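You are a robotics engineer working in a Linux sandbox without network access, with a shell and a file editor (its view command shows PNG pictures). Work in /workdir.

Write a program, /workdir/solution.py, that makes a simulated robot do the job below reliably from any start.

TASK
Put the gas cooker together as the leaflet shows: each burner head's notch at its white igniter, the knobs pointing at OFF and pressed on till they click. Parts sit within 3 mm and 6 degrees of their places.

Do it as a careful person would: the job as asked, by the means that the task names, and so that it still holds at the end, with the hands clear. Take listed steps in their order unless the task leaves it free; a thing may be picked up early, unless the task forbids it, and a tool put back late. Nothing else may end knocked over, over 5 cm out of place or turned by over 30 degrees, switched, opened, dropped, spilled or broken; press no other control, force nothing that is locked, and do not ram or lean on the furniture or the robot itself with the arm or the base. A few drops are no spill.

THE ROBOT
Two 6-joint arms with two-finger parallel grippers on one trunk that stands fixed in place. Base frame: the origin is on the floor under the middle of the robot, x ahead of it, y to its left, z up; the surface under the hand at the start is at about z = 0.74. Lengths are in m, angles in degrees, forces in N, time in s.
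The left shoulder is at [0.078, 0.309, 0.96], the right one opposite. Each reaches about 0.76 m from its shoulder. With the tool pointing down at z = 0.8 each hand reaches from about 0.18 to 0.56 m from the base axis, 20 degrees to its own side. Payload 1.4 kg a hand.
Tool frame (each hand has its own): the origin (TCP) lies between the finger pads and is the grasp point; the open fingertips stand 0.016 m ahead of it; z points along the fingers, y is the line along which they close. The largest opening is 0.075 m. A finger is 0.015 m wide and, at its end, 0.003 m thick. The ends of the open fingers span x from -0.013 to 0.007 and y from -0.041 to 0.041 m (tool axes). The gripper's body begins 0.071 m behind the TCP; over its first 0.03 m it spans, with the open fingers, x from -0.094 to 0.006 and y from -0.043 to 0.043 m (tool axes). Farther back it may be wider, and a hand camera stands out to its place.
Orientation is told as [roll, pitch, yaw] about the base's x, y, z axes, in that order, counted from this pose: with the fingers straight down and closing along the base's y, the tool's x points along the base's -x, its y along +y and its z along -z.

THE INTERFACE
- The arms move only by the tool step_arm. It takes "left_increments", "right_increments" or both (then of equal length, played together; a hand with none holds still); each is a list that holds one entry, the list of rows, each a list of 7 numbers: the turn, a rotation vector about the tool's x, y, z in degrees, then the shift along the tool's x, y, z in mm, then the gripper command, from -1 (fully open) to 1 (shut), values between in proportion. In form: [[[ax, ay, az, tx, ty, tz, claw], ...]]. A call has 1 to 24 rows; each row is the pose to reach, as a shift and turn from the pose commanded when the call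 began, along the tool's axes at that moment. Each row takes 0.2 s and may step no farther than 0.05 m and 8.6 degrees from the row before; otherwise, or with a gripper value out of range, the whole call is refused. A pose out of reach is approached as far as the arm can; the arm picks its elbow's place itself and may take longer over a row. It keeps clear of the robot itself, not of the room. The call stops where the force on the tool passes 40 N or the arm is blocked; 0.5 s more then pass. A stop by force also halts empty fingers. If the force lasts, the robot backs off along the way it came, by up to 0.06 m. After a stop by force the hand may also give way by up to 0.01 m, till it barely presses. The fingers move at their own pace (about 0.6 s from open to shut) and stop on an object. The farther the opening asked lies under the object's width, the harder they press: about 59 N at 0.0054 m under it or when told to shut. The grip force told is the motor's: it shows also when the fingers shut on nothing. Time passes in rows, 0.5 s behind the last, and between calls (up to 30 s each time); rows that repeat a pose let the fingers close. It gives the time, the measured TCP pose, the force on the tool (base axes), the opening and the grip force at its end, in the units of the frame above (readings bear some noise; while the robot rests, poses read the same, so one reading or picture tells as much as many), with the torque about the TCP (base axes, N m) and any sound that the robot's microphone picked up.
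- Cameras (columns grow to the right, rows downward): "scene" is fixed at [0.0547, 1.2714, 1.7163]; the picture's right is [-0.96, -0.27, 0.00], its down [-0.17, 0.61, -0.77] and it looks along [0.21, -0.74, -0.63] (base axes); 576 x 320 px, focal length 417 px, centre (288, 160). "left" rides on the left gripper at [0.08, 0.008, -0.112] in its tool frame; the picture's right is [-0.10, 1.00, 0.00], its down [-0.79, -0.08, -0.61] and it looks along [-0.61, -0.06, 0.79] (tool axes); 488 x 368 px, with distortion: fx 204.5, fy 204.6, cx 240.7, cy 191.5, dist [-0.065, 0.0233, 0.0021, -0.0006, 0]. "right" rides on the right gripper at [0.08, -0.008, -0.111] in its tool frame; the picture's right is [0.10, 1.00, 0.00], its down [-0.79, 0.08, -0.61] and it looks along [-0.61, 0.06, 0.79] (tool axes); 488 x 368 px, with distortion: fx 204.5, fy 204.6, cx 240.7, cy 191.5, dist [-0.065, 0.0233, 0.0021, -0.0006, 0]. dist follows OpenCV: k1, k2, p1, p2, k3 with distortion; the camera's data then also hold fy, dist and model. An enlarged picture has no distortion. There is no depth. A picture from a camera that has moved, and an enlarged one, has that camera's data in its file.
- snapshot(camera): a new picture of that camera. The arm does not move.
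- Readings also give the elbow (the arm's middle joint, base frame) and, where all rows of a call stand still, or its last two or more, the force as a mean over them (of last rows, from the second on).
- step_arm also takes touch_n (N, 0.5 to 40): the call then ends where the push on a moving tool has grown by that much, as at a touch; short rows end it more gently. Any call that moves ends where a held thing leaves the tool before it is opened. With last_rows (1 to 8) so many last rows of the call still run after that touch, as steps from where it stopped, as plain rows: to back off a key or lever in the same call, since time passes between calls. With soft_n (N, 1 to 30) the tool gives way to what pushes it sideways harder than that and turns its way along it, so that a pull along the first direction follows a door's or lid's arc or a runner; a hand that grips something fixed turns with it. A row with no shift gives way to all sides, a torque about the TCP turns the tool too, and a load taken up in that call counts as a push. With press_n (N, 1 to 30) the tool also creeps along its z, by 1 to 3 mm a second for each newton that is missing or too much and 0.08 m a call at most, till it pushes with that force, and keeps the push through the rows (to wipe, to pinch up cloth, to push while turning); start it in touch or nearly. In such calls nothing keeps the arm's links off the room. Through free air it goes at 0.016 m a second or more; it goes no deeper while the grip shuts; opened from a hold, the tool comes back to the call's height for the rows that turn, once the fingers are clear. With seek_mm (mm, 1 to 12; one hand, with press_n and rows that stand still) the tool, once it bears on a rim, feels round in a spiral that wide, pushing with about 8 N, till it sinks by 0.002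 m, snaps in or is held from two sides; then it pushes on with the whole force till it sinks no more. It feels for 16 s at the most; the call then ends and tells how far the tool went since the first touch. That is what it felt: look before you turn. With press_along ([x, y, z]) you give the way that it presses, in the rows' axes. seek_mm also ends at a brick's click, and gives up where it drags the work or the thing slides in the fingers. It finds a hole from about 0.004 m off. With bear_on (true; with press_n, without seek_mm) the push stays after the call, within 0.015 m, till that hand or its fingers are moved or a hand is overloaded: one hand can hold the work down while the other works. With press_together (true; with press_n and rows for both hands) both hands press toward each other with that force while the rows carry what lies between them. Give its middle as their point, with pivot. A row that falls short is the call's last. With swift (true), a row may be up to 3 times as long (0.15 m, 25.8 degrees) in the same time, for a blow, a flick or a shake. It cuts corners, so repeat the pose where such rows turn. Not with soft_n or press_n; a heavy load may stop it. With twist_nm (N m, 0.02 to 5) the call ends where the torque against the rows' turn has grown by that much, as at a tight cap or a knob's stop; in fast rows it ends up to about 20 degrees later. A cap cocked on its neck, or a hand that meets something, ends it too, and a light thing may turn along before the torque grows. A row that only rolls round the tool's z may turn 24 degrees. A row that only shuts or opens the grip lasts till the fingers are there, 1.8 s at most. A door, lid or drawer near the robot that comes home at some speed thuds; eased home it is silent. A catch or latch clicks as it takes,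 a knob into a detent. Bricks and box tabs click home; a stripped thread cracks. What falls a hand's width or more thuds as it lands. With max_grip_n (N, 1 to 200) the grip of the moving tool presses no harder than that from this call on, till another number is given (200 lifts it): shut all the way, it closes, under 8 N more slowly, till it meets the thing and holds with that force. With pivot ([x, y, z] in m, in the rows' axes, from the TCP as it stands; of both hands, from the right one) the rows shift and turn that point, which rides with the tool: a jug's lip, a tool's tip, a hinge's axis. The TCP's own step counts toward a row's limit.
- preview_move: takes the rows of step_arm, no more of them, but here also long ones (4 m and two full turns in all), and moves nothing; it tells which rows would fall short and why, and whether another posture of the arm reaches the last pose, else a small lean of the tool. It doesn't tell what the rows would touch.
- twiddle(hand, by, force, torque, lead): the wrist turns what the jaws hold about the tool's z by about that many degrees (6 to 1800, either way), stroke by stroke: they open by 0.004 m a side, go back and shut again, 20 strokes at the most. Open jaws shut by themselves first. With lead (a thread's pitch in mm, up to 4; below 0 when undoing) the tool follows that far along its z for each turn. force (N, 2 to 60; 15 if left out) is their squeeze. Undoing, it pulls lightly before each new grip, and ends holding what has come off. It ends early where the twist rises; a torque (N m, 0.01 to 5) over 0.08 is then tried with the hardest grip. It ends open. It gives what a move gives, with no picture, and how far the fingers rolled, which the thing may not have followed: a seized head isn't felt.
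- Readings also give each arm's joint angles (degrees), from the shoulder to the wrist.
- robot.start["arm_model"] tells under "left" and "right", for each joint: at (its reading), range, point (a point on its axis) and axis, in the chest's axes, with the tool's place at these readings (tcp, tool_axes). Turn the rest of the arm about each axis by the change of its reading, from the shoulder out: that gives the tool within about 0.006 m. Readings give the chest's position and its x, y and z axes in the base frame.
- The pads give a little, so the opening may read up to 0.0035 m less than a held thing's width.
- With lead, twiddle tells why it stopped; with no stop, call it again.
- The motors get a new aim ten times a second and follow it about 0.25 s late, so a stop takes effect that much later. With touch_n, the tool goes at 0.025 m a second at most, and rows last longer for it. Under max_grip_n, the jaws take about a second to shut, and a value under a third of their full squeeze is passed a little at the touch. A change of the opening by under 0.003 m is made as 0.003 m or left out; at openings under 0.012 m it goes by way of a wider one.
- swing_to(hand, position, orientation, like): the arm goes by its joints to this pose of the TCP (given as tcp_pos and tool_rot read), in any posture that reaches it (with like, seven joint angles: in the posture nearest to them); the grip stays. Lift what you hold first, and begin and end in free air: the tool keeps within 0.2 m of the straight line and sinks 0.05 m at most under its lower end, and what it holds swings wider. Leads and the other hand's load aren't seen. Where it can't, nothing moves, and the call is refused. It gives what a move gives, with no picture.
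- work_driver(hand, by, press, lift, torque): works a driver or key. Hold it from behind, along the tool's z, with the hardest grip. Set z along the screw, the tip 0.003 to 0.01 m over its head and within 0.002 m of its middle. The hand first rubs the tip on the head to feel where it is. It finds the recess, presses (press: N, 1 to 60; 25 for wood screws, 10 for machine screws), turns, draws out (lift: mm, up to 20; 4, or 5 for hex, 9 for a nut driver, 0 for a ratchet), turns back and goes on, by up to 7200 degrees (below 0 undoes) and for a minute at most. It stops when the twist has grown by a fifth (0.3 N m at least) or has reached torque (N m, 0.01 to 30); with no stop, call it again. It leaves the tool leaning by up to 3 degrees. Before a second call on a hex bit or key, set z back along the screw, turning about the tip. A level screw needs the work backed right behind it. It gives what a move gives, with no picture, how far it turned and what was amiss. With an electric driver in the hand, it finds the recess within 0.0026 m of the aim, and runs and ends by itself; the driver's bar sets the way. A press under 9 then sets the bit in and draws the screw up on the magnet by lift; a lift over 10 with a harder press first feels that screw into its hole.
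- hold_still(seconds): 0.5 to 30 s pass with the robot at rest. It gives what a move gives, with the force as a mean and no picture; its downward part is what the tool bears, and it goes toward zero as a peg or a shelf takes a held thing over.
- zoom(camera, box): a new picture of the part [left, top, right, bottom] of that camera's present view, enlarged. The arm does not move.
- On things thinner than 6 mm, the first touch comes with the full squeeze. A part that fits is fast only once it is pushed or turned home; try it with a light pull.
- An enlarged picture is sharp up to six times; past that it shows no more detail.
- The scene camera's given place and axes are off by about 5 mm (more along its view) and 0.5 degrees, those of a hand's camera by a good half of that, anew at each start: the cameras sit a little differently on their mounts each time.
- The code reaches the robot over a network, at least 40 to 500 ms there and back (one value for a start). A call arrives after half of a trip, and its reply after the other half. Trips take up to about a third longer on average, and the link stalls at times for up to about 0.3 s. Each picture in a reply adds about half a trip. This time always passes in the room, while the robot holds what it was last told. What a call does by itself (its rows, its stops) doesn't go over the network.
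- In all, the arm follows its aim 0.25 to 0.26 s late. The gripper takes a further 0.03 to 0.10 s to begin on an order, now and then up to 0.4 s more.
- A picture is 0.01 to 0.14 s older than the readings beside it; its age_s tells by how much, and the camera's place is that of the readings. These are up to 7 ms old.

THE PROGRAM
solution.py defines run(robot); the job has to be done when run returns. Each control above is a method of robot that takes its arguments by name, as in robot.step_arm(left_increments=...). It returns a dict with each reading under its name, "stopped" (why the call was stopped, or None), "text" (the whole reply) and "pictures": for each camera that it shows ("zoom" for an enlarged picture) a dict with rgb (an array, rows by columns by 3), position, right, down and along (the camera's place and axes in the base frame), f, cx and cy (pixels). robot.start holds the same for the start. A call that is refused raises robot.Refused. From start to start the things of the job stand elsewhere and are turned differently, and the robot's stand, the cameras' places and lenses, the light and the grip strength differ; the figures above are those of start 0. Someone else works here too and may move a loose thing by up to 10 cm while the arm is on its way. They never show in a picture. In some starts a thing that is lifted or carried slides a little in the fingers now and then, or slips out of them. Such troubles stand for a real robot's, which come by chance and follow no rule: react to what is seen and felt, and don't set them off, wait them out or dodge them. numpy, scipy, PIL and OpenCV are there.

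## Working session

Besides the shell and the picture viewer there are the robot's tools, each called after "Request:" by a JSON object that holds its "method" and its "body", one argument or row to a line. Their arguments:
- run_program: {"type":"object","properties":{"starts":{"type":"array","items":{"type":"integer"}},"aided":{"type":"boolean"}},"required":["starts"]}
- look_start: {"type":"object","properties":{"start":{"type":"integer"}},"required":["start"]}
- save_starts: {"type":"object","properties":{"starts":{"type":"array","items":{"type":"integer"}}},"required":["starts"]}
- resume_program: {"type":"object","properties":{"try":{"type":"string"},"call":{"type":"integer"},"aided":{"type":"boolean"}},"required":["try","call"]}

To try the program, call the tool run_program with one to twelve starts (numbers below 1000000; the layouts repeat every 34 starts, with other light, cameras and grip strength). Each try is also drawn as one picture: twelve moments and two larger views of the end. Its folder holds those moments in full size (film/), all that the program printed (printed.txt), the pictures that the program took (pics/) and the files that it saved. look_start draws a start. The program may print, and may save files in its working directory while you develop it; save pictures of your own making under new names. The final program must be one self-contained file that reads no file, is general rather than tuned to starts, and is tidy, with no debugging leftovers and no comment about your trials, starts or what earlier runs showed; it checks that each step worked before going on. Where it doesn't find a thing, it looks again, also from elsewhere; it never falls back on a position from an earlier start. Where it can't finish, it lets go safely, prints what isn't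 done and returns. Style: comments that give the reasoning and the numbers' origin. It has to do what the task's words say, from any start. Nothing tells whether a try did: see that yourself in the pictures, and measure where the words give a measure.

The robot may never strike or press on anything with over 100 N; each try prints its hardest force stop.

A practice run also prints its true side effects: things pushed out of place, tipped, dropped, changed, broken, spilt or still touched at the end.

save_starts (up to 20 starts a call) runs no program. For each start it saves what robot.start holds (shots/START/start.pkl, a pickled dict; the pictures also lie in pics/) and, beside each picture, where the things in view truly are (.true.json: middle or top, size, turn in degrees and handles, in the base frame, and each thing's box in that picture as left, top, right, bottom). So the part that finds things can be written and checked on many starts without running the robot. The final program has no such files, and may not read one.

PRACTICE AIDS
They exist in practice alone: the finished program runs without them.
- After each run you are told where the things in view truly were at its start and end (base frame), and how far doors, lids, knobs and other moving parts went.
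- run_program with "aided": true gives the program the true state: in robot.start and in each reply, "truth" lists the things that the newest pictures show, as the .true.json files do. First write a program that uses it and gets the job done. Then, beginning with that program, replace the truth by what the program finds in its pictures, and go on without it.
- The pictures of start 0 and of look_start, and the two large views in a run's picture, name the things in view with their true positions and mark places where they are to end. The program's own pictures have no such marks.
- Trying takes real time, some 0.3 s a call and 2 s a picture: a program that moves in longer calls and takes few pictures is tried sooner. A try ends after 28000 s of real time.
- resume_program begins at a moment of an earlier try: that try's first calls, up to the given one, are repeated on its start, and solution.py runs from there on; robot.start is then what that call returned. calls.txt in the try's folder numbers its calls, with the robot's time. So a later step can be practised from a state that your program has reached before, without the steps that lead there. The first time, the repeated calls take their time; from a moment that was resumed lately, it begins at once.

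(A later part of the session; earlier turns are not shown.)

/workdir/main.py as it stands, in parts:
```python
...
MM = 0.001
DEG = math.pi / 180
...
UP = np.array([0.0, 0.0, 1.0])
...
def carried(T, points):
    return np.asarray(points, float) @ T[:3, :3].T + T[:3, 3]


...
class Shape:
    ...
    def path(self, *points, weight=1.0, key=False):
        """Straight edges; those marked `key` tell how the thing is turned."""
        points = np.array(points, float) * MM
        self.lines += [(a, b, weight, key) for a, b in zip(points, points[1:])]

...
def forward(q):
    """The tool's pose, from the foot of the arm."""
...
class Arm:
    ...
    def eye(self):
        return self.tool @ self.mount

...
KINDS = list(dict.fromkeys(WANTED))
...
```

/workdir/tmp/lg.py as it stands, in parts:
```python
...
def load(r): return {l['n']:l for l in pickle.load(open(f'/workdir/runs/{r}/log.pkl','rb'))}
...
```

```bash
cd /workdir; cat src/i_*.py; cat harness.py
```

```text
# ---------------------------------------------------------------- the job

@contextmanager
def shunning(arm, T):
    """If the work at this tool pose goes wrong, the next plan avoids it.  A slip says nothing against it."""
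    try:
        yield
    except Trouble as trouble:
        if "left the tool" not in str(trouble):
            arm.shunned.append(T)
        raise


class Job:
    def __init__(self, robot):
        self.world = World(robot)
        self.eyes = Eyes(robot, self.world)

    def look_round(self):
        """Calibrate both hands on their fingers and on the cooker, and find all parts."""
        world, eyes = self.world, self.eyes
        mounted = {}
        for arm in world.arms:
            rest(world, arm)
            mounted[arm] = eyes.set_mount(arm)
        eyes.find_cooker()
        middle = world.cooker[:3, 3]
        for arm in sorted(world.arms, key=lambda a: a is not world.nearest_arm(middle)):
            for swivel, height in ((0, HIGH_UP), (0.5, HIGH_UP - 0.05), (-0.5, HIGH_UP - 0.05)):
                with suppress(Trouble):                 # not every view is within both arms' reach
                    eyes.face(arm, middle, height, swivel)
                    mounted[arm] = mounted[arm] or eyes.set_mount(arm)
                    eyes.see_cooker(arm)
        eyes.survey(arm.tool[:3, 3] * (0.5, 1, 1))
        world.note_ground()

    # ------------------------------------------------------------ taking and leaving

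    def over(self, arm, T):
        """The pose some way over T from which the wide open hand sees what is under it."""
        points, obstacles = hand_points(OPEN), self.world.obstacles()
        options = [arm.tool_at(arm.joints_near(raised(T, height))) for height in np.arange(0.04, 0.15, 0.01)]
        return max(options, key=lambda P: min(0.012, clearance(carried(P, points), obstacles)))

    def pick(self, part, arm, grasp):
        """Take the part; False if it is no longer where the plan had it."""
        world, eyes, kind = self.world, self.eyes, part.kind
        planned = part.place
        arm.opening = OPEN
        travel(world, arm, self.over(arm, grasp.tool(planned @ grasp.swing, kind.way_off(grasp))))
        for closer in (False, True):
            place = eyes.see_part(arm, part, 0.008 if closer else 0.02)
            if place is None:
                world.lose(part)
                return False
            if grasp.back is None and place[:3, 2] @ planned[:3, 2] > math.cos(10 * DEG):
                # The hand keeps its attitude over a tumbled part, as it has little room there.
                place = shifted(planned, carried(place - planned, kind.rim * UP))
            change = between(planned, place)
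            if np.linalg.norm(change[:3]) > 0.02 or np.linalg.norm(change[3:]) > 10 * DEG:
                return False
            place = place @ grasp.swing
            T, poised = grasp.tool(place), grasp.tool(place, kind.way_off(grasp))
            if not closer:
                arm.set_fingers(grasp.opening)
                if BODY.gaps(carried(T, hand_points(OPEN))).min() < 0.035 and not arm.may_go(poised, T):
                    raise Trouble("the robot's body is in the way")
                arm.move(raised(poised, 0.015), poised)
        for _ in range(3):                              # the joints stick and slip by a millimetre or two
            arm.move(T, speed=0.04, free=False)
            if np.linalg.norm(between(T, arm.tool)[:3]) < 2 * MM:
                break
        part.held, part.grasp = inverse(arm.tool) @ place, grasp
        arm.hold(part)
        arm.set_fingers(0)
        if abs(arm.width - grasp.span) > 3.5 * MM or arm.width < MM:
            self.let_go(arm)
            raise Trouble(f"the fingers missed the {kind.name}")
        arm.move(raised(arm.tool, 0.015), speed=0.05)
        with suppress(Trouble):                         # it is measured again before it is put anywhere
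            eyes.see_load(arm)
        return True

    def let_go(self, arm):
        """Open the fingers and draw them off the part."""
        part, grasp = arm.load, arm.load.grasp
        part.place, part.held = arm.tool @ part.held, None
        arm.hold(None)
        arm.set_fingers(grasp.opening)
        T = grasp.tool(arm.tool @ inverse(grasp.place), part.kind.way_off(grasp))
        arm.move(arm.tool_at(arm.joints_near(T)), speed=0.06, free=False)

    def put_down(self, arm, spot=None):
        """Set the part down on the table, at this pose or else where it comes handy."""
        world, part = self.world, arm.load
        if spot is None:
            spots = free_spots(world, part, [arm], [arm])[:3] + [part.place[:3, 3]] * int(part.place[2, 3] == TABLE)
            grasp = Grasp(inverse(part.held), part.grasp.back, 0, part.grasp.span, part.grasp.opening)
            _, spot = landing(world, arm, part, grasp, spots)
            if spot is None:
                raise Trouble(f"there is no place to put the {part.kind.name} down")
        travel(world, arm, raised(spot, 0.02) @ inverse(part.held))
        with suppress(Trouble):                         # the table needs no exact aim
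            self.eyes.see_load(arm)
        arm.move(arm.load_to(raised(spot, -3 * MM)), speed=0.04, free=False)
        self.let_go(arm)
        part.place = spot
        if tilt_of(spot) > DEG:                         # it topples from there
            world.lose(part)

    def recover(self, arm):
        """After a mishap: put down what the fingers still hold, or note that it has fallen."""
        part = arm.load
        if part is None:
            return
        arm.set_fingers(0)
        if arm.width > MM:
            return self.put_down(arm)
        part.place, part.held = arm.tool @ part.held, None
        arm.hold(None)
        self.world.lose(part)

    # ------------------------------------------------------------ putting on

    def put_on(self, arm, seat):
        """Steer the part in the fingers onto its seat and let go of it there."""
        world, eyes, part = self.world, self.eyes, arm.load
        kind = part.kind

        def look():
            home = shifted(eyes.see_cooker(arm, [eyes.see_load(arm)]) @ seat, offset)
            miss = between(home, arm.tool @ part.held)
            return home, np.linalg.norm(miss[:2]), miss[2]

        def lower_to(*heights, speed=0.04, free=True):
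            arm.move(*[arm.load_to(raised(home, height)) for height in heights], speed=speed, free=free)

        travel(world, arm, raised(world.cooker @ seat, kind.hover) @ inverse(part.held))
        ahead, offset = turn_z(math.atan2(arm.eye[1, 2], arm.eye[0, 2]))[:, 0], 0
        home, aside, height = look()
        lower_to(kind.hover - 0.008, kind.entry + 0.006, speed=0.06)
        home, aside, height = look()
        # The camera is least sure along its line of sight, so later attempts aim a little nearer and farther.
        for attempt, shift in enumerate((0, 0, 1.3, -1.3, 0, 2.2, -2.2, 0)):
            if attempt:
                offset = shift * MM * ahead
                home, aside, height = look()
            for _ in range(3):
                if aside < kind.slack and height > kind.entry + 0.5 * MM:
                    break
                lower_to(kind.entry + 0.004, free=height > kind.entry + 2 * MM)
                home, aside, height = look()
            snaps = arm.snaps
            for _ in range(2):                          # the second time it is drawn over the rim to the middle
                lower_to(kind.entry - 0.006, speed=0.025, free=False)
                home, aside, height = look()
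                if height < kind.entry - 2 * MM:
                    break
            else:
                continue
            if height > 2.5 * MM:
                lower_to(-3 * MM, speed=0.025, free=False)
                home, aside, height = look()
            if height < 4 * MM and (kind is not KNOB or self.click(arm, snaps)):
                break
        else:
            raise Trouble(f"the {kind.name} does not go on")
        part.home = part.seat = seat
        self.let_go(arm)
        arm.follow([arm.joints_near(self.over(arm, raised(arm.tool, -0.015)))])
        arm.set_fingers(OPEN)

    def click(self, arm, snaps):
        """Press the knob till one more snap is heard; such fits take 5 to 25 N."""
        for force in (18, 30, 30):
            if arm.snaps == snaps:
                arm.press(force)
                arm.swing(arm.q)
        return arm.snaps > snaps

    def check(self, arm, part, last_look=True):
        """Whether the part is home; if it is not at the last look, it counts as loose again."""
        world, seat = self.world, part.seat
        found = self.eyes.see_seated(arm, part)
        if found is not None:
            miss = between(part.home, found)
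            # The task allows 3 mm and 6 degrees; the rest is left for the measurement's error.
            if np.linalg.norm(miss[:3]) < 2.6 * MM and tilt_of(found) < 2.5 * DEG and abs(miss[5]) < 4.5 * DEG:
                part.seat = part.home @ flat(*miss[:2] * 0.7, 0, miss[5])
                return True
        if last_look:
            part.place, part.seat = world.cooker @ (seat if found is None else found), None
            if found is None:
                world.lose(part)
        return False

    def inspect(self):
        """Look once more at the parts that lie on top, which a hand or a falling part may have touched."""
        world = self.world
        seated = [p for p in world.parts if p.seat is not None]
        for part in sorted(seated, key=lambda p: world.where(p)[1, 3]):
            place = world.where(part)[:3, 3]
            covers = [p for p in seated if p.seat is not None and p.kind is not SUPPORT and
                      KINDS.index(p.kind) > KINDS.index(part.kind) and np.linalg.norm((world.where(p)[:3, 3] - place)[:2]) < 0.01]
            for swivel in () if covers else (0, 0.5, -0.5):
                arm = world.nearest_arm(place)
                with suppress(Trouble):                 # not every view is within reach
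                    self.eyes.face(arm, place, HOB + 0.11, swivel)
                    if self.check(arm, part, swivel < 0):
                        break
        world.shaken = False

    # ------------------------------------------------------------ the whole

    def open_seats(self):
        """The seats that are still empty, in the leaflet's order, and within a step from left to right."""
        world, seats = self.world, []
        for step in STEPS:
            jobs = [(kind, flat(x * MM, y * MM, kind.seated, kind.yaw)) for kind, (x, y) in step]
            seats += sorted(jobs, key=lambda job: -(world.cooker @ job[1])[1, 3])
        return [(kind, seat) for kind, seat in seats if not any(
            p.kind is kind and p.seat is not None and np.linalg.norm((p.seat - seat)[:3, 3]) < 0.01 for p in world.parts)]

    def carry(self, part, seat):
        """Bring the part one stage nearer to its seat or, without one, off the cooker."""
        world = self.world
        plan = make_plan(world, part, seat)
        arm, grasp = plan.arm, plan.grasp
        if arm is None:
            raise Stuck(f"neither hand can get at the {part.kind.name}")
        with shunning(arm, grasp.tool(part.place @ grasp.swing)):
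            if not self.pick(part, arm, grasp):
                return
        if plan.seat is None:
            return self.put_down(arm, plan.spot)
        with shunning(arm, grasp.tool(world.cooker @ plan.seat)):
            self.put_on(arm, plan.seat)
            if not self.check(arm, part):
                raise Trouble(f"the {part.kind.name} is not on its seat")
        for arm in world.arms:
            arm.shunned.clear()

    def advance(self):
        """Do what is next; False when nothing is left to do."""
        world = self.world
        for arm in world.arms:
            self.recover(arm)
        if self.eyes.missing():
            self.eyes.survey(world.last_seen)
        strays = [p for p in world.loose() if world.over_cooker(p.place[:3, 3])]
        if strays:
            self.carry(max(strays, key=lambda p: p.place[2, 3]), None)
        elif world.shaken or not self.open_seats():
            self.inspect()
        else:
            kind, seat = self.open_seats()[0]
            # The left one of two like parts goes to the left seat, which is served first.
            self.carry(max((p for p in world.loose() if p.kind is kind), key=lambda p: p.place[1, 3]), seat)
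            return True
        return bool(self.open_seats())

    def assemble(self):
        fewest, tries = len(WANTED), 0
        while tries < 16:                               # a tumbled part takes up to six stages to its seat
            try:
                if not self.advance():
                    return
            except Trouble as trouble:
                print(f"Trying anew, as {trouble}.")
            left = len(self.open_seats())
            fewest, tries = min(fewest, left), 0 if left < fewest else tries + 1
        raise Stuck("a step fails again and again")

    def finish(self):
        """Leave nothing in the fingers, and the hands clear."""
        for arm in self.world.arms:
            with suppress(Trouble):
                self.recover(arm)
            if arm.load:
                with suppress(Trouble):                 # as a last resort, straight down till it touches
                    arm.send([arm.joints_near(raised(arm.tool, -k * 0.01))
                              for k in range(1, int((arm.tool[2, 3] - TABLE) / 0.01))], touch_n=10)
                with suppress(Trouble):
                    self.let_go(arm)
            with suppress(Trouble):
                rest(self.world, arm)


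def run(robot):
    job = Job(robot)
    try:
        job.look_round()
        job.assemble()
    except (Stuck, Trouble) as trouble:
        print(f"Stopped, as {trouble}.")
    job.finish()
    left = [kind.name for kind, _ in job.open_seats()]
    print("Not put on: " + ", ".join(left) if left else "The cooker is put together.")
"""Dev-only: logs every fit with an overlay picture."""
import sys,pickle,time,inspect,os
sys.path[:0]=['/workdir','/workdir/tmp']
import main
from main import *
np.set_printoptions(precision=2,suppress=True,linewidth=200)
NAMES={'burner tray':TRAY,'large burner head':LARGE_HEAD,'small burner head':SMALL_HEAD,'brass flame ring':RING,'large burner cap':LARGE_CAP,'small burner cap':SMALL_CAP,'pan support':SUPPORT,'control knob':KNOB}
LOG=[];N=[0];LAST=[None]
def v6(x): return '[%.1f %.1f %.1f|%.1f %.1f %.1f]'%(*(x[:3]/MM),*(x[3:]/DEG))
_init=View.__init__
def init(self,p): _init(self,p);self.pic={k:v for k,v in p.items()}
View.__init__=init
def overlay(view,members,T,blockers,name):
    im=cv2.resize(np.ascontiguousarray(view.pic['rgb'][...,::-1]),None,fx=1,fy=1)
    rows=view.outline(members,T,blockers,6)
    if len(rows):
        _,px,nm,_=view.across(rows,T);o,s=view.edges(px,nm,2)
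        for p,oo,ss in zip(px,o,s): im[int(p[1]+.5),int(p[0]+.5)]=(0,255,0) if ss>.25 and abs(oo)<1 else (0,0,255)
    cv2.putText(im,name,(3,12),0,.45,(0,255,255),1)
    os.makedirs('ov',exist_ok=True);cv2.imwrite('ov/%s.png'%name.split()[0],im)
depth=[0]
def wrap(fn,name):
    def f(*a,**k):
        depth[0]+=1
        try: s=fn(*a,**k)
        finally: depth[0]-=1
        if depth[0]==0:
            b=inspect.signature(fn).bind(*a,**k);b.apply_defaults();A=b.arguments
            views=A.get('views') or [A['view']];members=A.get('members') or A['kind'].members
            who=sys._getframe(1).f_code.co_name;N[0]+=1
            tag='%03d_%s %s q%.2f k%.2f'%(N[0],who,A['kind'].name if 'kind' in A else '',s.quality,s.keyed)
            if not (who=='see_cooker' and name=='search' and s.quality>.55) and who not in QUIET: print('    ',tag,v6(between(A['prior'],s.place)))
            overlay(views[-1],members,s.place,A['blockers'],tag)
            LOG.append(dict(n=N[0],who=who,kind=A['kind'].name if 'kind' in A else None,pics=[v.pic for v in views],place=s.place,prior=A['prior'],members=members,blockers=A['blockers'],quality=s.quality,keyed=s.keyed,cov=s.covariance,doubt=A['doubt'],
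               arms=[dict(q=a.q.copy(),play=a.play,mount=a.mount,eye=a.eye,width=a.width) for a in LAST[0].arms] if LAST[0] else None,cooker=LAST[0].cooker))
        return s
    return f
QUIET=set()
for n in('fit','search','locate'): setattr(main,n,wrap(getattr(main,n),n))
_w=World.__init__
def winit(self,robot): _w(self,robot);LAST[0]=self
World.__init__=winit
_note=Arm.note
def note(self,reply):
    _note(self,reply)
    t=reply.get('text','')
    extra=[l for l in t.split('\n') if l and not l.startswith(('time:','left_','right_','chest'))]
    if hasattr(self,'lens') and (reply.get('stopped') or 'out of reach' in t or 'leant' in t or any(w in t.lower() for w in('click','thud','crack','sound','heard'))): print('    !!',reply.get('time'),reply.get('stopped'),[e[:200] for e in extra])
Arm.note=note
_send=Arm.send
def send(self,aims,**k):
    r=_send(self,aims,**k);lag=(aims[-1]-self.q)/DEG
    if np.abs(lag).max()>2.2 and not k: print('    lag',lag,'q',self.q/DEG,[l[:300] for l in self.reply['text'].split('\n') if l and not l.startswith(('time:','left_','right_','chest'))])
    return r
Arm.send=send
MOVES=[]
_follow=Arm.follow
def follow(self,path,speed=.15,free=True):
    q0=self.q.copy() ;lag=self.lag.copy();_follow(self,path,speed,free)
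    MOVES.append(dict(arm=self.name,q0=q0,path=np.array(path),aim=self.aim,q=self.q.copy(),play=self.play,lag=lag,free=free,load=self.load.kind.name if self.load else None,speed=speed,n=N[0]))
Arm.follow=follow
def truth_parts(world,robot):
    T=robot.start['truth']
    world.parts=[Part(NAMES[t['name']],flat(*t['centre'][:2],TABLE,t['yaw']*DEG+NAMES[t['name']].yaw)) for t in T if t['name'] in NAMES]
    world.note_ground()
def compare(world,robot):
    T=[t for t in robot.start.get('truth',[]) if t['name'] in NAMES]
    o=[]
    for p in world.parts:
        c=[t for t in T if NAMES[t['name']] is p.kind]
        if c:
            t=min(c,key=lambda t:np.linalg.norm(p.place[:2,3]-t['centre'][:2]));d=(p.place[:2,3]-t['centre'][:2])/MM
            o.append('%s %.0f,%.0f'%(p.kind.name,*d)+(' %.0f'%(((yaw_of(p.place)-p.kind.yaw)/DEG-t['yaw']+180/p.kind.folds)%(360/p.kind.folds)-180/p.kind.folds) if p.kind.folds else ''))
    print('SURVEY',len(world.parts),'; '.join(o))
CASES=[];TRUTH=[None];PIC=[None]
def freeze(world):
    return dict(state=world.state.copy(),cov=world.covariance.copy(),sides=list(world.sides),ground=world.ground,parts=[(q.kind.name,q.place,q.seat,q.held,q.home) for q in world.parts],
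        arms=[dict(q=a.q.copy(),play=a.play,mount=a.mount,width=a.width,opening=a.opening) for a in world.arms])
def true_of(kinds):
    return ['%s %s t%.0f'%(NAMES[t['name']].name,t['centre'],t.get('tilt',-1)) for t in TRUTH[0] or [] if NAMES.get(t['name']) in kinds]
_pic=Arm.picture
def pic(self,*a,**k):
    v=_pic(self,*a,**k);PIC[0]=v.pic;return v
Arm.picture=pic
_cand=Eyes.candidates
def cand(self,arm,target,least):
    fr=freeze(self.world);t0=time.process_time();r=_cand(self,arm,target,least)
    if self.world.ground is not None:
        CASES.append(dict(what='cand',world=fr,arm=arm.name,args=(target,least),pic=PIC[0],truth=TRUTH[0],n=N[0]))
        print('  tile',arm.name,target,' '.join('%s:%.2f@%.2f,%.2f,%.2f'%(c[1].name.replace(' ','_'),c[0],*c[2]) for c in r[:4]),len(r),'cpu %.0f'%(time.process_time()-t0),'TRUE',true_of(self.missing()))
    return r
Eyes.candidates=cand
_id=Eyes.identify
def ident(self,arm,guess,where,poses):
    n=len(LOG);m=len(self.world.parts);fr=freeze(self.world);_id(self,arm,guess,where,poses);new=self.world.parts[-1] if len(self.world.parts)>m else None
    if self.world.ground is not None:
        CASES.append(dict(what='id',world=fr,arm=arm.name,args=(guess.name,where,poses),pic=PIC[0],truth=TRUTH[0],n=n+1))
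        ls=sorted([l for l in LOG[n:] if l['kind']],key=lambda l:-l['quality'])[:3]
        print('    id',guess.name,where,' '.join('%d %s:%.2f/%.2f/t%.0f'%(l['n'],l['kind'].replace(' ','_'),l['quality'],l['keyed'],tilt_of(arm.eye@l['place'])/DEG) for l in ls),'->',
              '%s %s tilt %.0f'%(new.kind.name,carried(new.place,new.kind.height/2*UP).round(3).tolist(),tilt_of(new.place)/DEG) if new else None)
Eyes.identify=ident
QUIET.update({'set_mount','scan_for_cooker','identify','<dictcomp>','<listcomp>','look_for_new'})
U=np.array([MM]*3+[DEG]*3);SEAT=[None];PLANS=[]
def around(cls,name,before=None,after=None):
    fn=getattr(cls,name)
    def f(*a,**k):
        if before: before(*a,**k)
        r=fn(*a,**k)
        if after: after(r,*a,**k)
        return r
    setattr(cls,name,f)
def now(): return max(a.reply['time'] for a in LAST[0].arms)
def plan_after(p,w,part,seat):
    PLANS.append(dict(world=freeze(w),part=w.parts.index(part),seat=seat));pickle.dump(PLANS,open('plans.pkl','wb'))
    if p.arm is None: return print(part.kind.name,'NO PLAN')
    print(part.kind.name,p.arm.name,'cost %.1f lean %.0f span %.0f swing %.0f'%(p.cost,math.acos(-p.grasp.tool(part.place)[2,2])/DEG,p.grasp.span/MM,yaw_of(p.grasp.swing)/DEG),'from',part.place[:3,3].round(3).tolist(),'tilt %.0f'%(tilt_of(part.place)/DEG),'via %s'%p.spot[:2,3] if p.spot is not None else 'ASIDE' if p.seat is None else '','t=%.0f'%now())
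around(main,'make_plan',after=plan_after)
def pick_after(r,job,part,arm,g):
    print('   held',v6(between(inverse(g.place),part.held)),'width %.1f'%(arm.width/MM)) if r else print('   NOT THERE')
around(Job,'pick',after=pick_after)
around(Arm,'hold',before=lambda a,p: p and print('   at',v6(between(p.grasp.place,inverse(p.held)))))
around(Arm,'may_go',after=lambda r,*a: print('   may_go',r))
around(Job,'put_on',before=lambda j,a,s: SEAT.__setitem__(0,s))
around(Arm,'hold',before=lambda a,p: p is None and print('   release',a.load.kind.name,a.load.place[:3,3].round(3).tolist(),'tilt %.0f'%(tilt_of(a.load.place)/DEG),'lean %.0f'%(math.acos(-a.tool[2,2])/DEG)) if p is None and (a.load.seat is None) else None)
around(Job,'put_down',before=lambda j,a,s=None: SEAT.__setitem__(0,None))
around(Job,'inspect',before=lambda j: print('INSPECT t=%.0f'%now()))
DROP=dict(p=0.0);DROPPED=set();RNG=[None]
_travel=main.travel
def travel(world,arm,goal):
    # practice only: let the part go on the way, to get parts that lie anyhow
    part=arm.load
    if part and SEAT[0] is not None and sys._getframe(1).f_code.co_name=='put_on':
        key=(part.kind.name,round(SEAT[0][0,3],2));rng=RNG[0]
        if key not in DROPPED:
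            DROPPED.add(key)
            if rng.random()<DROP['p']*(1 if part.kind.rim else .6):
                rest(world,world.other(arm));way=find_way(world,arm,goal)
                arm.follow(way[:max(2,int(len(way)*rng.choice([.15,.25,.5,.8,.95])))],.15)
                if part.kind.rim and rng.random()<DROP.get('tilt',.6):
                    with suppress(Trouble):
                        T=raised(arm.tool,.02);lean=math.asin(T[2,0]);a=(rng.uniform(35,75)*DEG)*(-1 if lean<-.3 else 1 if lean>.2 else rng.choice([-1,1]))
                        for k in (1,.7,.4):
                            G=T@pose(turn_y(k*a))
                            if arm.joints(G) is not None and clearance(carried(G,hand_points(OPEN)),world.obstacles()+[(TABLE_TOP,np.eye(4))])>.01:
                                arm.follow([arm.joints(T),arm.joints(G)],.15);break
                print('   TEST DROP',(arm.tool@part.held)[:3,3].round(3).tolist(),'tilt %.0f'%(tilt_of(arm.tool@part.held)/DEG))
                arm.set_fingers(OPEN);arm.follow(arm.line(arm.tool,raised(arm.tool,.01)))
                raise Trouble('test: the held thing left the tool')
    _travel(world,arm,goal)
main.travel=travel
class Spy:
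    def __init__(self,r): self._r=r
    def __getattr__(self,k):
        v=getattr(self._r,k)
        if k not in('zoom','snapshot'): return v
        def f(**a):
            r=v(**a);TRUTH[0]=r.get('truth');return r
        return f
def miss(r,e,arm,*a,**k):
    if arm.load and SEAT[0] is not None: print('   miss',v6(between(r@SEAT[0],arm.tool@arm.load.held)))
around(Eyes,'see_cooker',after=miss)
around(Eyes,'see_seated',after=lambda r,e,a,p: print('   SEATED',p.kind.name,None if r is None else v6(between(p.seat,r))))
around(Arm,'press',before=lambda a,f: print('   press',f))
around(Job,'look_round',after=lambda r,j: (compare(j.world,j.eyes.robot),print('looked t=%.0f'%now())))
def logged(body):
    def run(robot):
        out=open('out.txt','w',buffering=1);old=sys.stdout;sys.stdout=out;t0=time.time()
        RNG[0]=np.random.default_rng(int(abs(sum(robot.start['left_joint angles']))*1000)+DROP.get('seed',0))
        try: body(Spy(robot))
        except BaseException:
            import traceback;traceback.print_exc(file=out);print('EXC',traceback.format_exc()[-300:],file=old)
        finally:
            print('real %.0fs'%(time.time()-t0));sys.stdout=old;print(*[l[:110] for l in open('out.txt').read().split('\n') if re.match(r'Trying anew, as (?!test)|Stopped|Not put|The cooker|real',l)][-6:],sep='\n');pickle.dump(LOG,open('log.pkl','wb'));pickle.dump(MOVES,open('moves.pkl','wb'));pickle.dump(CASES,open('cases.pkl','wb'))
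    return run
```

```bash
cd /workdir; for r in 021_start5 021_start11 021_start13 021_start25 021_start29 021_start23 020_start6 020_start24; do d=$(ls -d runs/$r* 2>/dev/null| head -1); [ -n "$d" ] && echo "== $d" && grep -A9 -E '^pan support (left|right)' $d/out.txt | grep -E '^pan|held|miss|at ' | cut -c1-110; done; ls runs | tail -30 | paste -sd' '
```

```text
== runs/021_start5
== runs/021_start11
pan support left cost 1.4 lean 42 span 3 swing 0 from [0.642, 0.624, 0.74]  t=344
   at [0.1 -0.8 -0.1|0.1 0.1 -0.1]
   held [0.8 0.8 1.3|0.5 -0.2 0.1] width 3.5
   miss [-10.6 -3.0 51.7|-1.2 4.0 0.3]
pan support right cost 1.3 lean 42 span 3 swing 0 from [0.687, -0.173, 0.74]  t=385
   at [-1.3 -0.2 -0.1|-0.2 -0.2 -0.1]
   held [0.4 0.2 -1.5|-0.2 -0.3 0.0] width 3.5
== runs/021_start13
pan support left cost 7.2 lean 60 span 3 swing -37 from [0.766, 0.573, 0.74]  t=398
   at [0.2 -1.8 -0.2|0.3 0.2 0.0]
   held [-2.1 13.6 3.6|1.6 0.3 1.4] width 3.6
pan support: no clear way
== runs/021_start25
pan support left cost 1.6 lean 42 span 3 swing 0 from [0.695, 0.594, 0.74]  t=357
   at [1.6 -0.2 -0.8|-0.2 0.3 -0.1]
   held [0.7 0.3 1.4|0.5 -0.4 -0.2] width 3.5
   miss [-5.6 -2.5 49.4|-1.1 1.3 0.5]
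pan support left cost 4.1 lean 60 span 3 swing 0 from [0.693, 0.597, 0.74]  t=392
   at [-0.8 1.0 0.3|0.0 0.0 0.1]
   held [-1.3 0.2 -0.6|0.3 -0.3 -0.1] width 3.6
pan support left cost 4.5 lean 42 span 3 swing 0 from [0.691, 0.592, 0.74]  t=421
   at [0.0 0.8 -0.0|0.1 0.0 -0.1]
   held [0.3 0.3 1.3|0.4 -0.4 -0.2] width 3.5
   miss [-6.6 -4.4 54.3|-1.4 1.3 0.6]
pan support left cost 7.5 lean 60 span 3 swing 0 from [0.692, 0.594, 0.74]  t=458
   at [-1.3 1.0 0.1|-0.2 -0.1 0.1]
   held [-1.7 -0.1 -1.4|0.3 -0.1 -0.3] width 3.6
pan support: the cooker is not seen clearly
pan support left cost 7.5 lean 42 span 3 swing 0 from [0.691, 0.595, 0.74]  t=486
   at [3.3 0.5 2.4|0.0 0.5 0.1]
   held [-0.4 0.2 3.9|0.3 -0.8 -0.2] width 3.5
   miss [-6.5 -3.8 50.4|-1.3 4.1 0.6]
pan support left cost 10.1 lean 60 span 3 swing 0 from [0.697, 0.6, 0.74]  t=521
   at [-0.5 0.5 -0.5|-0.1 0.1 0.2]
   held [0.4 -0.2 0.9|0.1 -0.5 -0.3] width 3.6
pan support: the cooker is not seen clearly
pan support left cost 10.7 lean 42 span 3 swing 0 from [0.695, 0.6, 0.74]  t=550
pan support left cost 10.8 lean 42 span 3 swing 0 from [0.696, 0.603, 0.74]  t=560
   at [-0.5 -0.0 0.7|0.1 0.1 -0.0]
   held [-1.3 0.1 1.1|0.3 -0.4 -0.2] width 3.5
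pan support left cost 12.6 lean 60 span 3 swing 0 from [0.699, 0.605, 0.74]  t=596
pan support left cost 12.8 lean 60 span 3 swing 0 from [0.693, 0.602, 0.74]  t=605
   at [-0.1 0.6 -0.5|-0.2 0.1 -0.2]
   held [-0.3 0.2 -0.6|0.3 -0.3 -0.1] width 3.6
   miss [-4.0 -2.5 57.2|-0.5 1.1 0.7]
pan support left cost 13.6 lean 42 span 3 swing 0 from [0.693, 0.601, 0.74]  t=646
== runs/021_start29
== runs/021_start23
008_start2 009_start2 010_start2 011_start2 012_start2 013_start2 014_start2 015_start2 016_start2 017_start2 018_start0 019_start0 020_start1 020_start13 020_start3 020_start8 021_start11 021_start12 021_start13 021_start16 021_start23 021_start24 021_start25 021_start29 021_start4 021_start5 021_start6 021_start8 022_start7 022_start9
```

```bash
cd /workdir; cat > tmp/sag.py <<'E'
import sys,pickle,glob
sys.path[:0]=['/workdir','/workdir/tmp']
import numpy as np, main
from main import *
np.set_printoptions(precision=1,suppress=True,linewidth=200)
for d in sys.argv[1:]:
    M=pickle.load(open(glob.glob('runs/'+d+'*')[0]+'/moves.pkl','rb'))
    print('==',d);k=0
    for m in M:
        if m['load']=='pan support':
            k+=1
            if k<=4:
                e=(forward(m['q'])[:3,3]-forward(m['path'][-1])[:3,3])/MM
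                print(m['arm'],len(m['path']),'q',m['q']/DEG,'lag',(m['aim']-m['q'])/DEG,'sag',m['lag'][:,1]/DEG,'err',e)
        else: k=0
E
python tmp/sag.py 021_start5 021_start13 021_start25
```

```text
== 021_start5
== 021_start13
left 2 q [19.6 69.7 54.3 -0.2  6.5  0.1] lag [-0.  -2.3  0.4 -0.3 -0.  -0.1] sag [0. 0. 0. 0. 0. 0.] err [ -1.8  -1.4 -12.8]
== 021_start25
left 1 q [22.6 65.2 48.7 22.3 -1.2  1. ] lag [ 0.2 -1.3 -0.  -1.8  0.   0. ] sag [0. 0. 0. 0. 0. 0.] err [-6.  -2.9 -7. ]
left 34 q [17.  20.5 98.8 33.8 33.6 53.3] lag [-0.2 -1.8  0.2 -1.5  1.5  0.3] sag [ 0.  -0.4  0.3 -1.   0.   0. ] err [ -4.1   0.4 -10.2]
left 4 q [ 17.1  22.4 104.6  25.   34.   53.7] lag [-0.   0.1  0.  -1.5  0.9 -0.3] sag [-0.  -0.8 -0.  -1.1  0.6 -0. ] err [-2.8  0.2 -2.6]
left 36 q [22.8 65.2 46.7 22.8 -0.1  1.1] lag [-0.2  0.   1.2 -2.7 -0.5 -0.2] sag [-0.  -0.8 -0.2 -1.   0.6 -0. ] err [-0.6 -0.9  1.9]
left 1 q [ 22.4  52.9  87.  -23.2  -1.3   1.6] lag [-0.1 -1.7 -0.6  0.4  0.   0. ] sag [0. 0. 0. 0. 0. 0.] err [ -1.9  -1.6 -10.2]
left 30 q [ 25.4  15.  113.6  16.   51.2  52.4] lag [ 0.1  0.1  0.8 -2.4  1.4  0. ] sag [ 0.  -0.7  0.  -0.   0.   0. ] err [-4.7  0.7 -5.3]
left 2 q [22.4 64.5 51.5 18.9 -1.2  1. ] lag [ 0.1 -1.6 -1.2  0.8 -0.   0. ] sag [0. 0. 0. 0. 0. 0.] err [ -2.8  -1.5 -11.1]
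left 32 q [17.  20.  98.3 35.  33.7 53.1] lag [-0.3 -1.6  0.1 -1.7  1.4  0.5] sag [ 0.  -0.5 -0.3  0.1  0.   0. ] err [-6.1 -0.3 -5.5]
left 4 q [ 17.1  22.6 103.9  25.9  34.   53.6] lag [-0.1  0.1  0.3 -1.7  0.7 -0.2] sag [-0.  -0.7 -0.4 -0.5  0.5  0.1] err [-2.8  0.6 -1.6]
left 34 q [22.4 64.5 49.2 22.  -0.4  0.9] lag [-0.1 -0.1  0.3 -2.4 -0.5 -0. ] sag [-0.  -0.7 -0.4 -0.7  0.5  0.1] err [-3.6 -3.3 -5.5]
left 2 q [ 22.3  52.2  88.7 -24.5  -1.9   1.5] lag [ 0.1 -1.8 -0.6  0.7  0.  -0. ] sag [0. 0. 0. 0. 0. 0.] err [-2.   0.  -9.6]
left 32 q [ 25.5  14.5 115.2  13.6  51.   52. ] lag [-0.   0.3 -0.4 -0.7  1.7  0.1] sag [ 0.  -0.7  0.   0.1  0.   0. ] err [-5.2  1.7 -7.8]
left 32 q [ 22.4  50.9  88.6 -21.2  -1.7   1.3] lag [-0.2  0.3 -0.4 -2.8 -0.2 -0.2] sag [ 0.  -0.6 -0.7 -0.   0.   0. ] err [ -7.8  -0.9 -10.1]
left 2 q [ 22.2  53.6  87.8 -26.   -2.1   1.1] lag [-0.4  0.6 -1.  -2.  -0.4 -0.3] sag [ 0.  -0.6 -0.8 -1.   0.   0. ] err [1.9 1.8 6.1]
left 2 q [22.6 67.3 45.2 23.8 -1.2  1.2] lag [-0.  -1.4 -0.9 -0.7  0.1 -0. ] sag [0. 0. 0. 0. 0. 0.] err [ -6.5  -1.5 -10.3]
left 37 q [16.3 20.5 98.2 34.  32.9 52.7] lag [ 0.1 -1.7  0.5 -1.8  1.7  0.7] sag [ 0.  -0.4 -0.1 -0.6  0.   0. ] err [-2.7 -1.6 -5.9]
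left 4 q [ 17.6  22.1 106.4  21.9  35.7  53.3] lag [ 0.1  0.1  0.3 -1.8  1.2  0.1] sag [ 0.  -0.7 -0.1 -0.9  0.7  0.2] err [-2.6  0.2 -3. ]
left 39 q [22.4 66.4 49.8 16.3 -0.9  1.1] lag [ 0.1 -1.8  1.1 -0.9 -0.2 -0. ] sag [ 0.  -0.7 -0.2 -1.   0.7  0.2] err [  1.3  -2.1 -15.1]
left 1 q [ 22.4  53.   86.8 -22.9  -1.6   1.8] lag [ 0.2 -1.7 -0.6  0.4 -0.   0.1] sag [0. 0. 0. 0. 0. 0.] err [-2.  -1.3 -9.4]
left 31 q [ 25.4  14.2 115.3  14.3  50.7  52.3] lag [ 0.2  0.7 -0.4 -1.3  1.7  0.3] sag [ 0.  -0.6  0.  -0.1  0.   0. ] err [-6.  -0.3 -6.2]
left 31 q [ 22.5  51.8  88.  -23.5  -1.6   1.7] lag [-0.1  0.2 -0.  -3.  -0.2 -0.3] sag [ 0.  -0.6 -0.6 -0.4  0.   0. ] err [-5.4 -0.9 -7.9]
left 2 q [ 22.3  54.3  88.5 -29.   -2.1   1.3] lag [-0.3  0.6  0.3 -2.4 -0.3 -0.3] sag [ 0.  -0.6 -0.7 -1.3  0.   0. ] err [1.1 0.6 4.6]
left 2 q [22.6 69.2 42.  23.7 -1.4  1.2] lag [ 0.1 -1.3 -1.6  1.   0.1  0. ] sag [0. 0. 0. 0. 0. 0.] err [-1.9 -3.4 -9.8]
left 35 q [16.8 20.1 98.1 34.6 33.7 53.2] lag [-0.3 -1.6  0.3 -1.7  1.2  0.1] sag [ 0.  -0.3 -0.5  0.2  0.   0. ] err [-4.6  0.1 -4.9]
left 4 q [ 16.9  22.5 104.   25.5  33.5  53.2] lag [-0.   0.5 -0.  -1.5  1.1 -0.1] sag [-0.  -0.6 -0.4 -0.4  0.4 -0.1] err [-3.4  0.9 -2. ]
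left 35 q [22.7 71.3 37.9 26.5 -0.7  0.9] lag [ 0.1 -1.2  0.5 -1.4 -0.3  0. ] sag [-0.  -0.5 -0.5 -0.5  0.4 -0.1] err [ -1.7  -4.3 -15.6]
left 1 q [ 22.5  52.8  87.3 -23.3  -1.8   1.3] lag [-0.1 -1.8 -0.7  0.5 -0.1 -0. ] sag [0. 0. 0. 0. 0. 0.] err [ -1.7  -1.9 -10.2]
left 30 q [ 25.6  14.4 114.3  15.1  51.3  52.6] lag [ 0.4  0.5  0.3 -1.6  1.9  0.4] sag [ 0.  -0.7  0.  -0.   0.   0. ] err [-4.4  1.2 -3.7]
left 4 q [ 25.7  19.4 118.2   6.8  51.7  53.2] lag [ 0.3  0.3  0.5 -2.2  1.6  0.4] sag [ 0.  -0.7 -0.2 -0.5  0.8  0. ] err [-3.   1.2 -2.3]
left 1 q [ 26.2  18.7 119.7   5.2  52.2  53.2] lag [ 0.2 -1.5  0.3 -1.8  1.5 -0.4] sag [ 0.  -0.6 -0.2 -0.8  0.8  0. ] err [-2.1  0.4 -1.6]
```

```bash
cd /workdir; cat > tmp/sag2.py <<'E'
import sys,pickle,glob
sys.path[:0]=['/workdir','/workdir/tmp']
import numpy as np, main
from main import *
rows=[]
K={k.name:k for k in KINDS}
for d in sorted(glob.glob('runs/02[0-9]_*')):
    try: M=pickle.load(open(d+'/moves.pkl','rb'));L=pickle.load(open(d+'/log.pkl','rb'))
    except Exception as e: print(d,e);continue
    S=[l for l in L if l['who']=='see_load' and l['quality']>.45]
    for m in M:
        if not m['free'] or m['aim'] is None: continue
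        path=np.vstack([m['q0'],m['path']])
        last=path[-1]-path[max(0,len(path)-3)]
        lever=np.zeros(6)
        if m['load']:
            c=[l for l in S if l['kind']==m['load'] and abs(l['n']-m['n'])<4]
            if not c: continue
            l=min(c,key=lambda l:abs(l['n']-m['n']-.5));held=l['arms'][m['arm']=='right']['mount']@l['place']
            com=carried(held,K[m['load']].height*.3*UP)
            for j in range(6):
                e=np.eye(6)[j]*1e-5;lever[j]=(carried(forward(m['q']+e),com)[2]-carried(forward(m['q']),com)[2])*1e5
        rows.append(dict(run=d,arm=m['arm'],load=m['load'],last=last,last1=path[-1]-path[-2],lever=lever,lag=m['aim']-m['q'],n=len(m['path'])))
    del L
pickle.dump(rows,open('tmp/sagrows.pkl','wb'));print(len(rows))
E
python tmp/sag2.py
cat > tmp/sag3.py <<'E'
import pickle,numpy as np
DEG=np.pi/180
rows=pickle.load(open('tmp/sagrows.pkl','rb'))
for load in [None,'tray','large head','small head','flame ring','large cap','small cap','pan support','knob']:
  for arm in ('left','right'):
    o=[]
    for j in range(1,6):
        R=[r for r in rows if r['load']==load and r['arm']==arm and abs(r['last'][j])>1*DEG and r['last'][j]*r['last1'][j]>0]
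        if len(R)<4: o.append('-');continue
        A=np.array([[np.sign(r['last'][j]),r['lever'][j]] for r in R]);b=np.array([r['lag'][j]/DEG for r in R])
        x=np.linalg.solve(A.T@A+np.diag([1e-6,1e-6]),A.T@b)
        o.append('%d:F%.2f c%5.1f s%.2f(%d)'%(j,*x,np.std(b-A@x),len(R)))
    print('%-11s'%load,arm[0],'  '.join(o))
E
python tmp/sag3.py
```

```text
runs/022_start7 [Errno 2] No such file or directory: 'runs/022_start7/moves.pkl'
runs/022_start9 [Errno 2] No such file or directory: 'runs/022_start9/moves.pkl'
2702
None        l 1:F0.74 c  0.0 s0.29(1110)  2:F0.55 c  0.0 s0.47(1146)  3:F0.60 c  0.0 s0.33(784)  4:F0.57 c  0.0 s0.15(261)  5:F0.42 c  0.0 s0.22(384)
None        r 1:F0.65 c  0.0 s0.37(430)  2:F0.42 c  0.0 s0.52(515)  3:F0.47 c  0.0 s0.41(290)  4:F0.52 c  0.0 s0.29(151)  5:F0.45 c  0.0 s0.32(262)
tray        l 1:F0.83 c  1.0 s0.31(72)  2:F0.55 c  0.7 s0.21(49)  3:F0.76 c  3.7 s0.38(90)  -  -
tray        r 1:F0.92 c  0.6 s0.17(18)  2:F-0.84 c -2.6 s0.15(10)  3:F0.82 c  2.9 s0.27(19)  -  -
large head  l 1:F1.12 c  1.1 s0.21(21)  2:F0.53 c  0.9 s0.61(30)  3:F0.36 c  6.9 s0.36(41)  -  -
large head  r 1:F0.79 c  1.5 s0.16(6)  -  3:F0.68 c  5.1 s0.12(7)  -  -
small head  l 1:F0.82 c  0.4 s0.22(34)  2:F0.43 c -0.2 s0.43(21)  3:F0.48 c  3.1 s0.36(51)  -  -
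small head  r -  -  -  -  -
flame ring  l 1:F1.03 c  1.0 s0.26(28)  2:F0.65 c  1.6 s0.53(21)  3:F0.62 c  8.7 s0.36(35)  -  5:F0.37 c-124.3 s0.08(4)
flame ring  r -  -  -  -  -
large cap   l 1:F0.89 c  0.8 s0.25(24)  2:F0.49 c  1.6 s0.39(23)  3:F0.51 c  5.4 s0.28(33)  -  5:F0.30 c-45.4 s0.03(5)
large cap   r -  -  -  -  -
small cap   l 1:F0.85 c  0.7 s0.42(29)  2:F0.63 c  0.8 s0.64(27)  3:F0.53 c  2.0 s0.41(40)  -  -
small cap   r -  -  -  -  -
pan support l 1:F0.83 c  1.4 s0.35(46)  2:F0.55 c  0.7 s0.40(52)  3:F1.16 c  4.8 s0.65(58)  -  5:F0.39 c-70.6 s0.21(4)
pan support r 1:F0.84 c  1.4 s0.39(12)  2:F0.34 c  0.8 s0.65(21)  3:F0.74 c  7.1 s0.50(27)  -  -
knob        l 1:F0.86 c  0.3 s0.38(61)  2:F0.60 c  0.3 s0.56(53)  3:F0.52 c  1.6 s0.45(87)  -  5:F0.56 c-56.5 s0.11(10)
knob        r -  -  -  -  -
```

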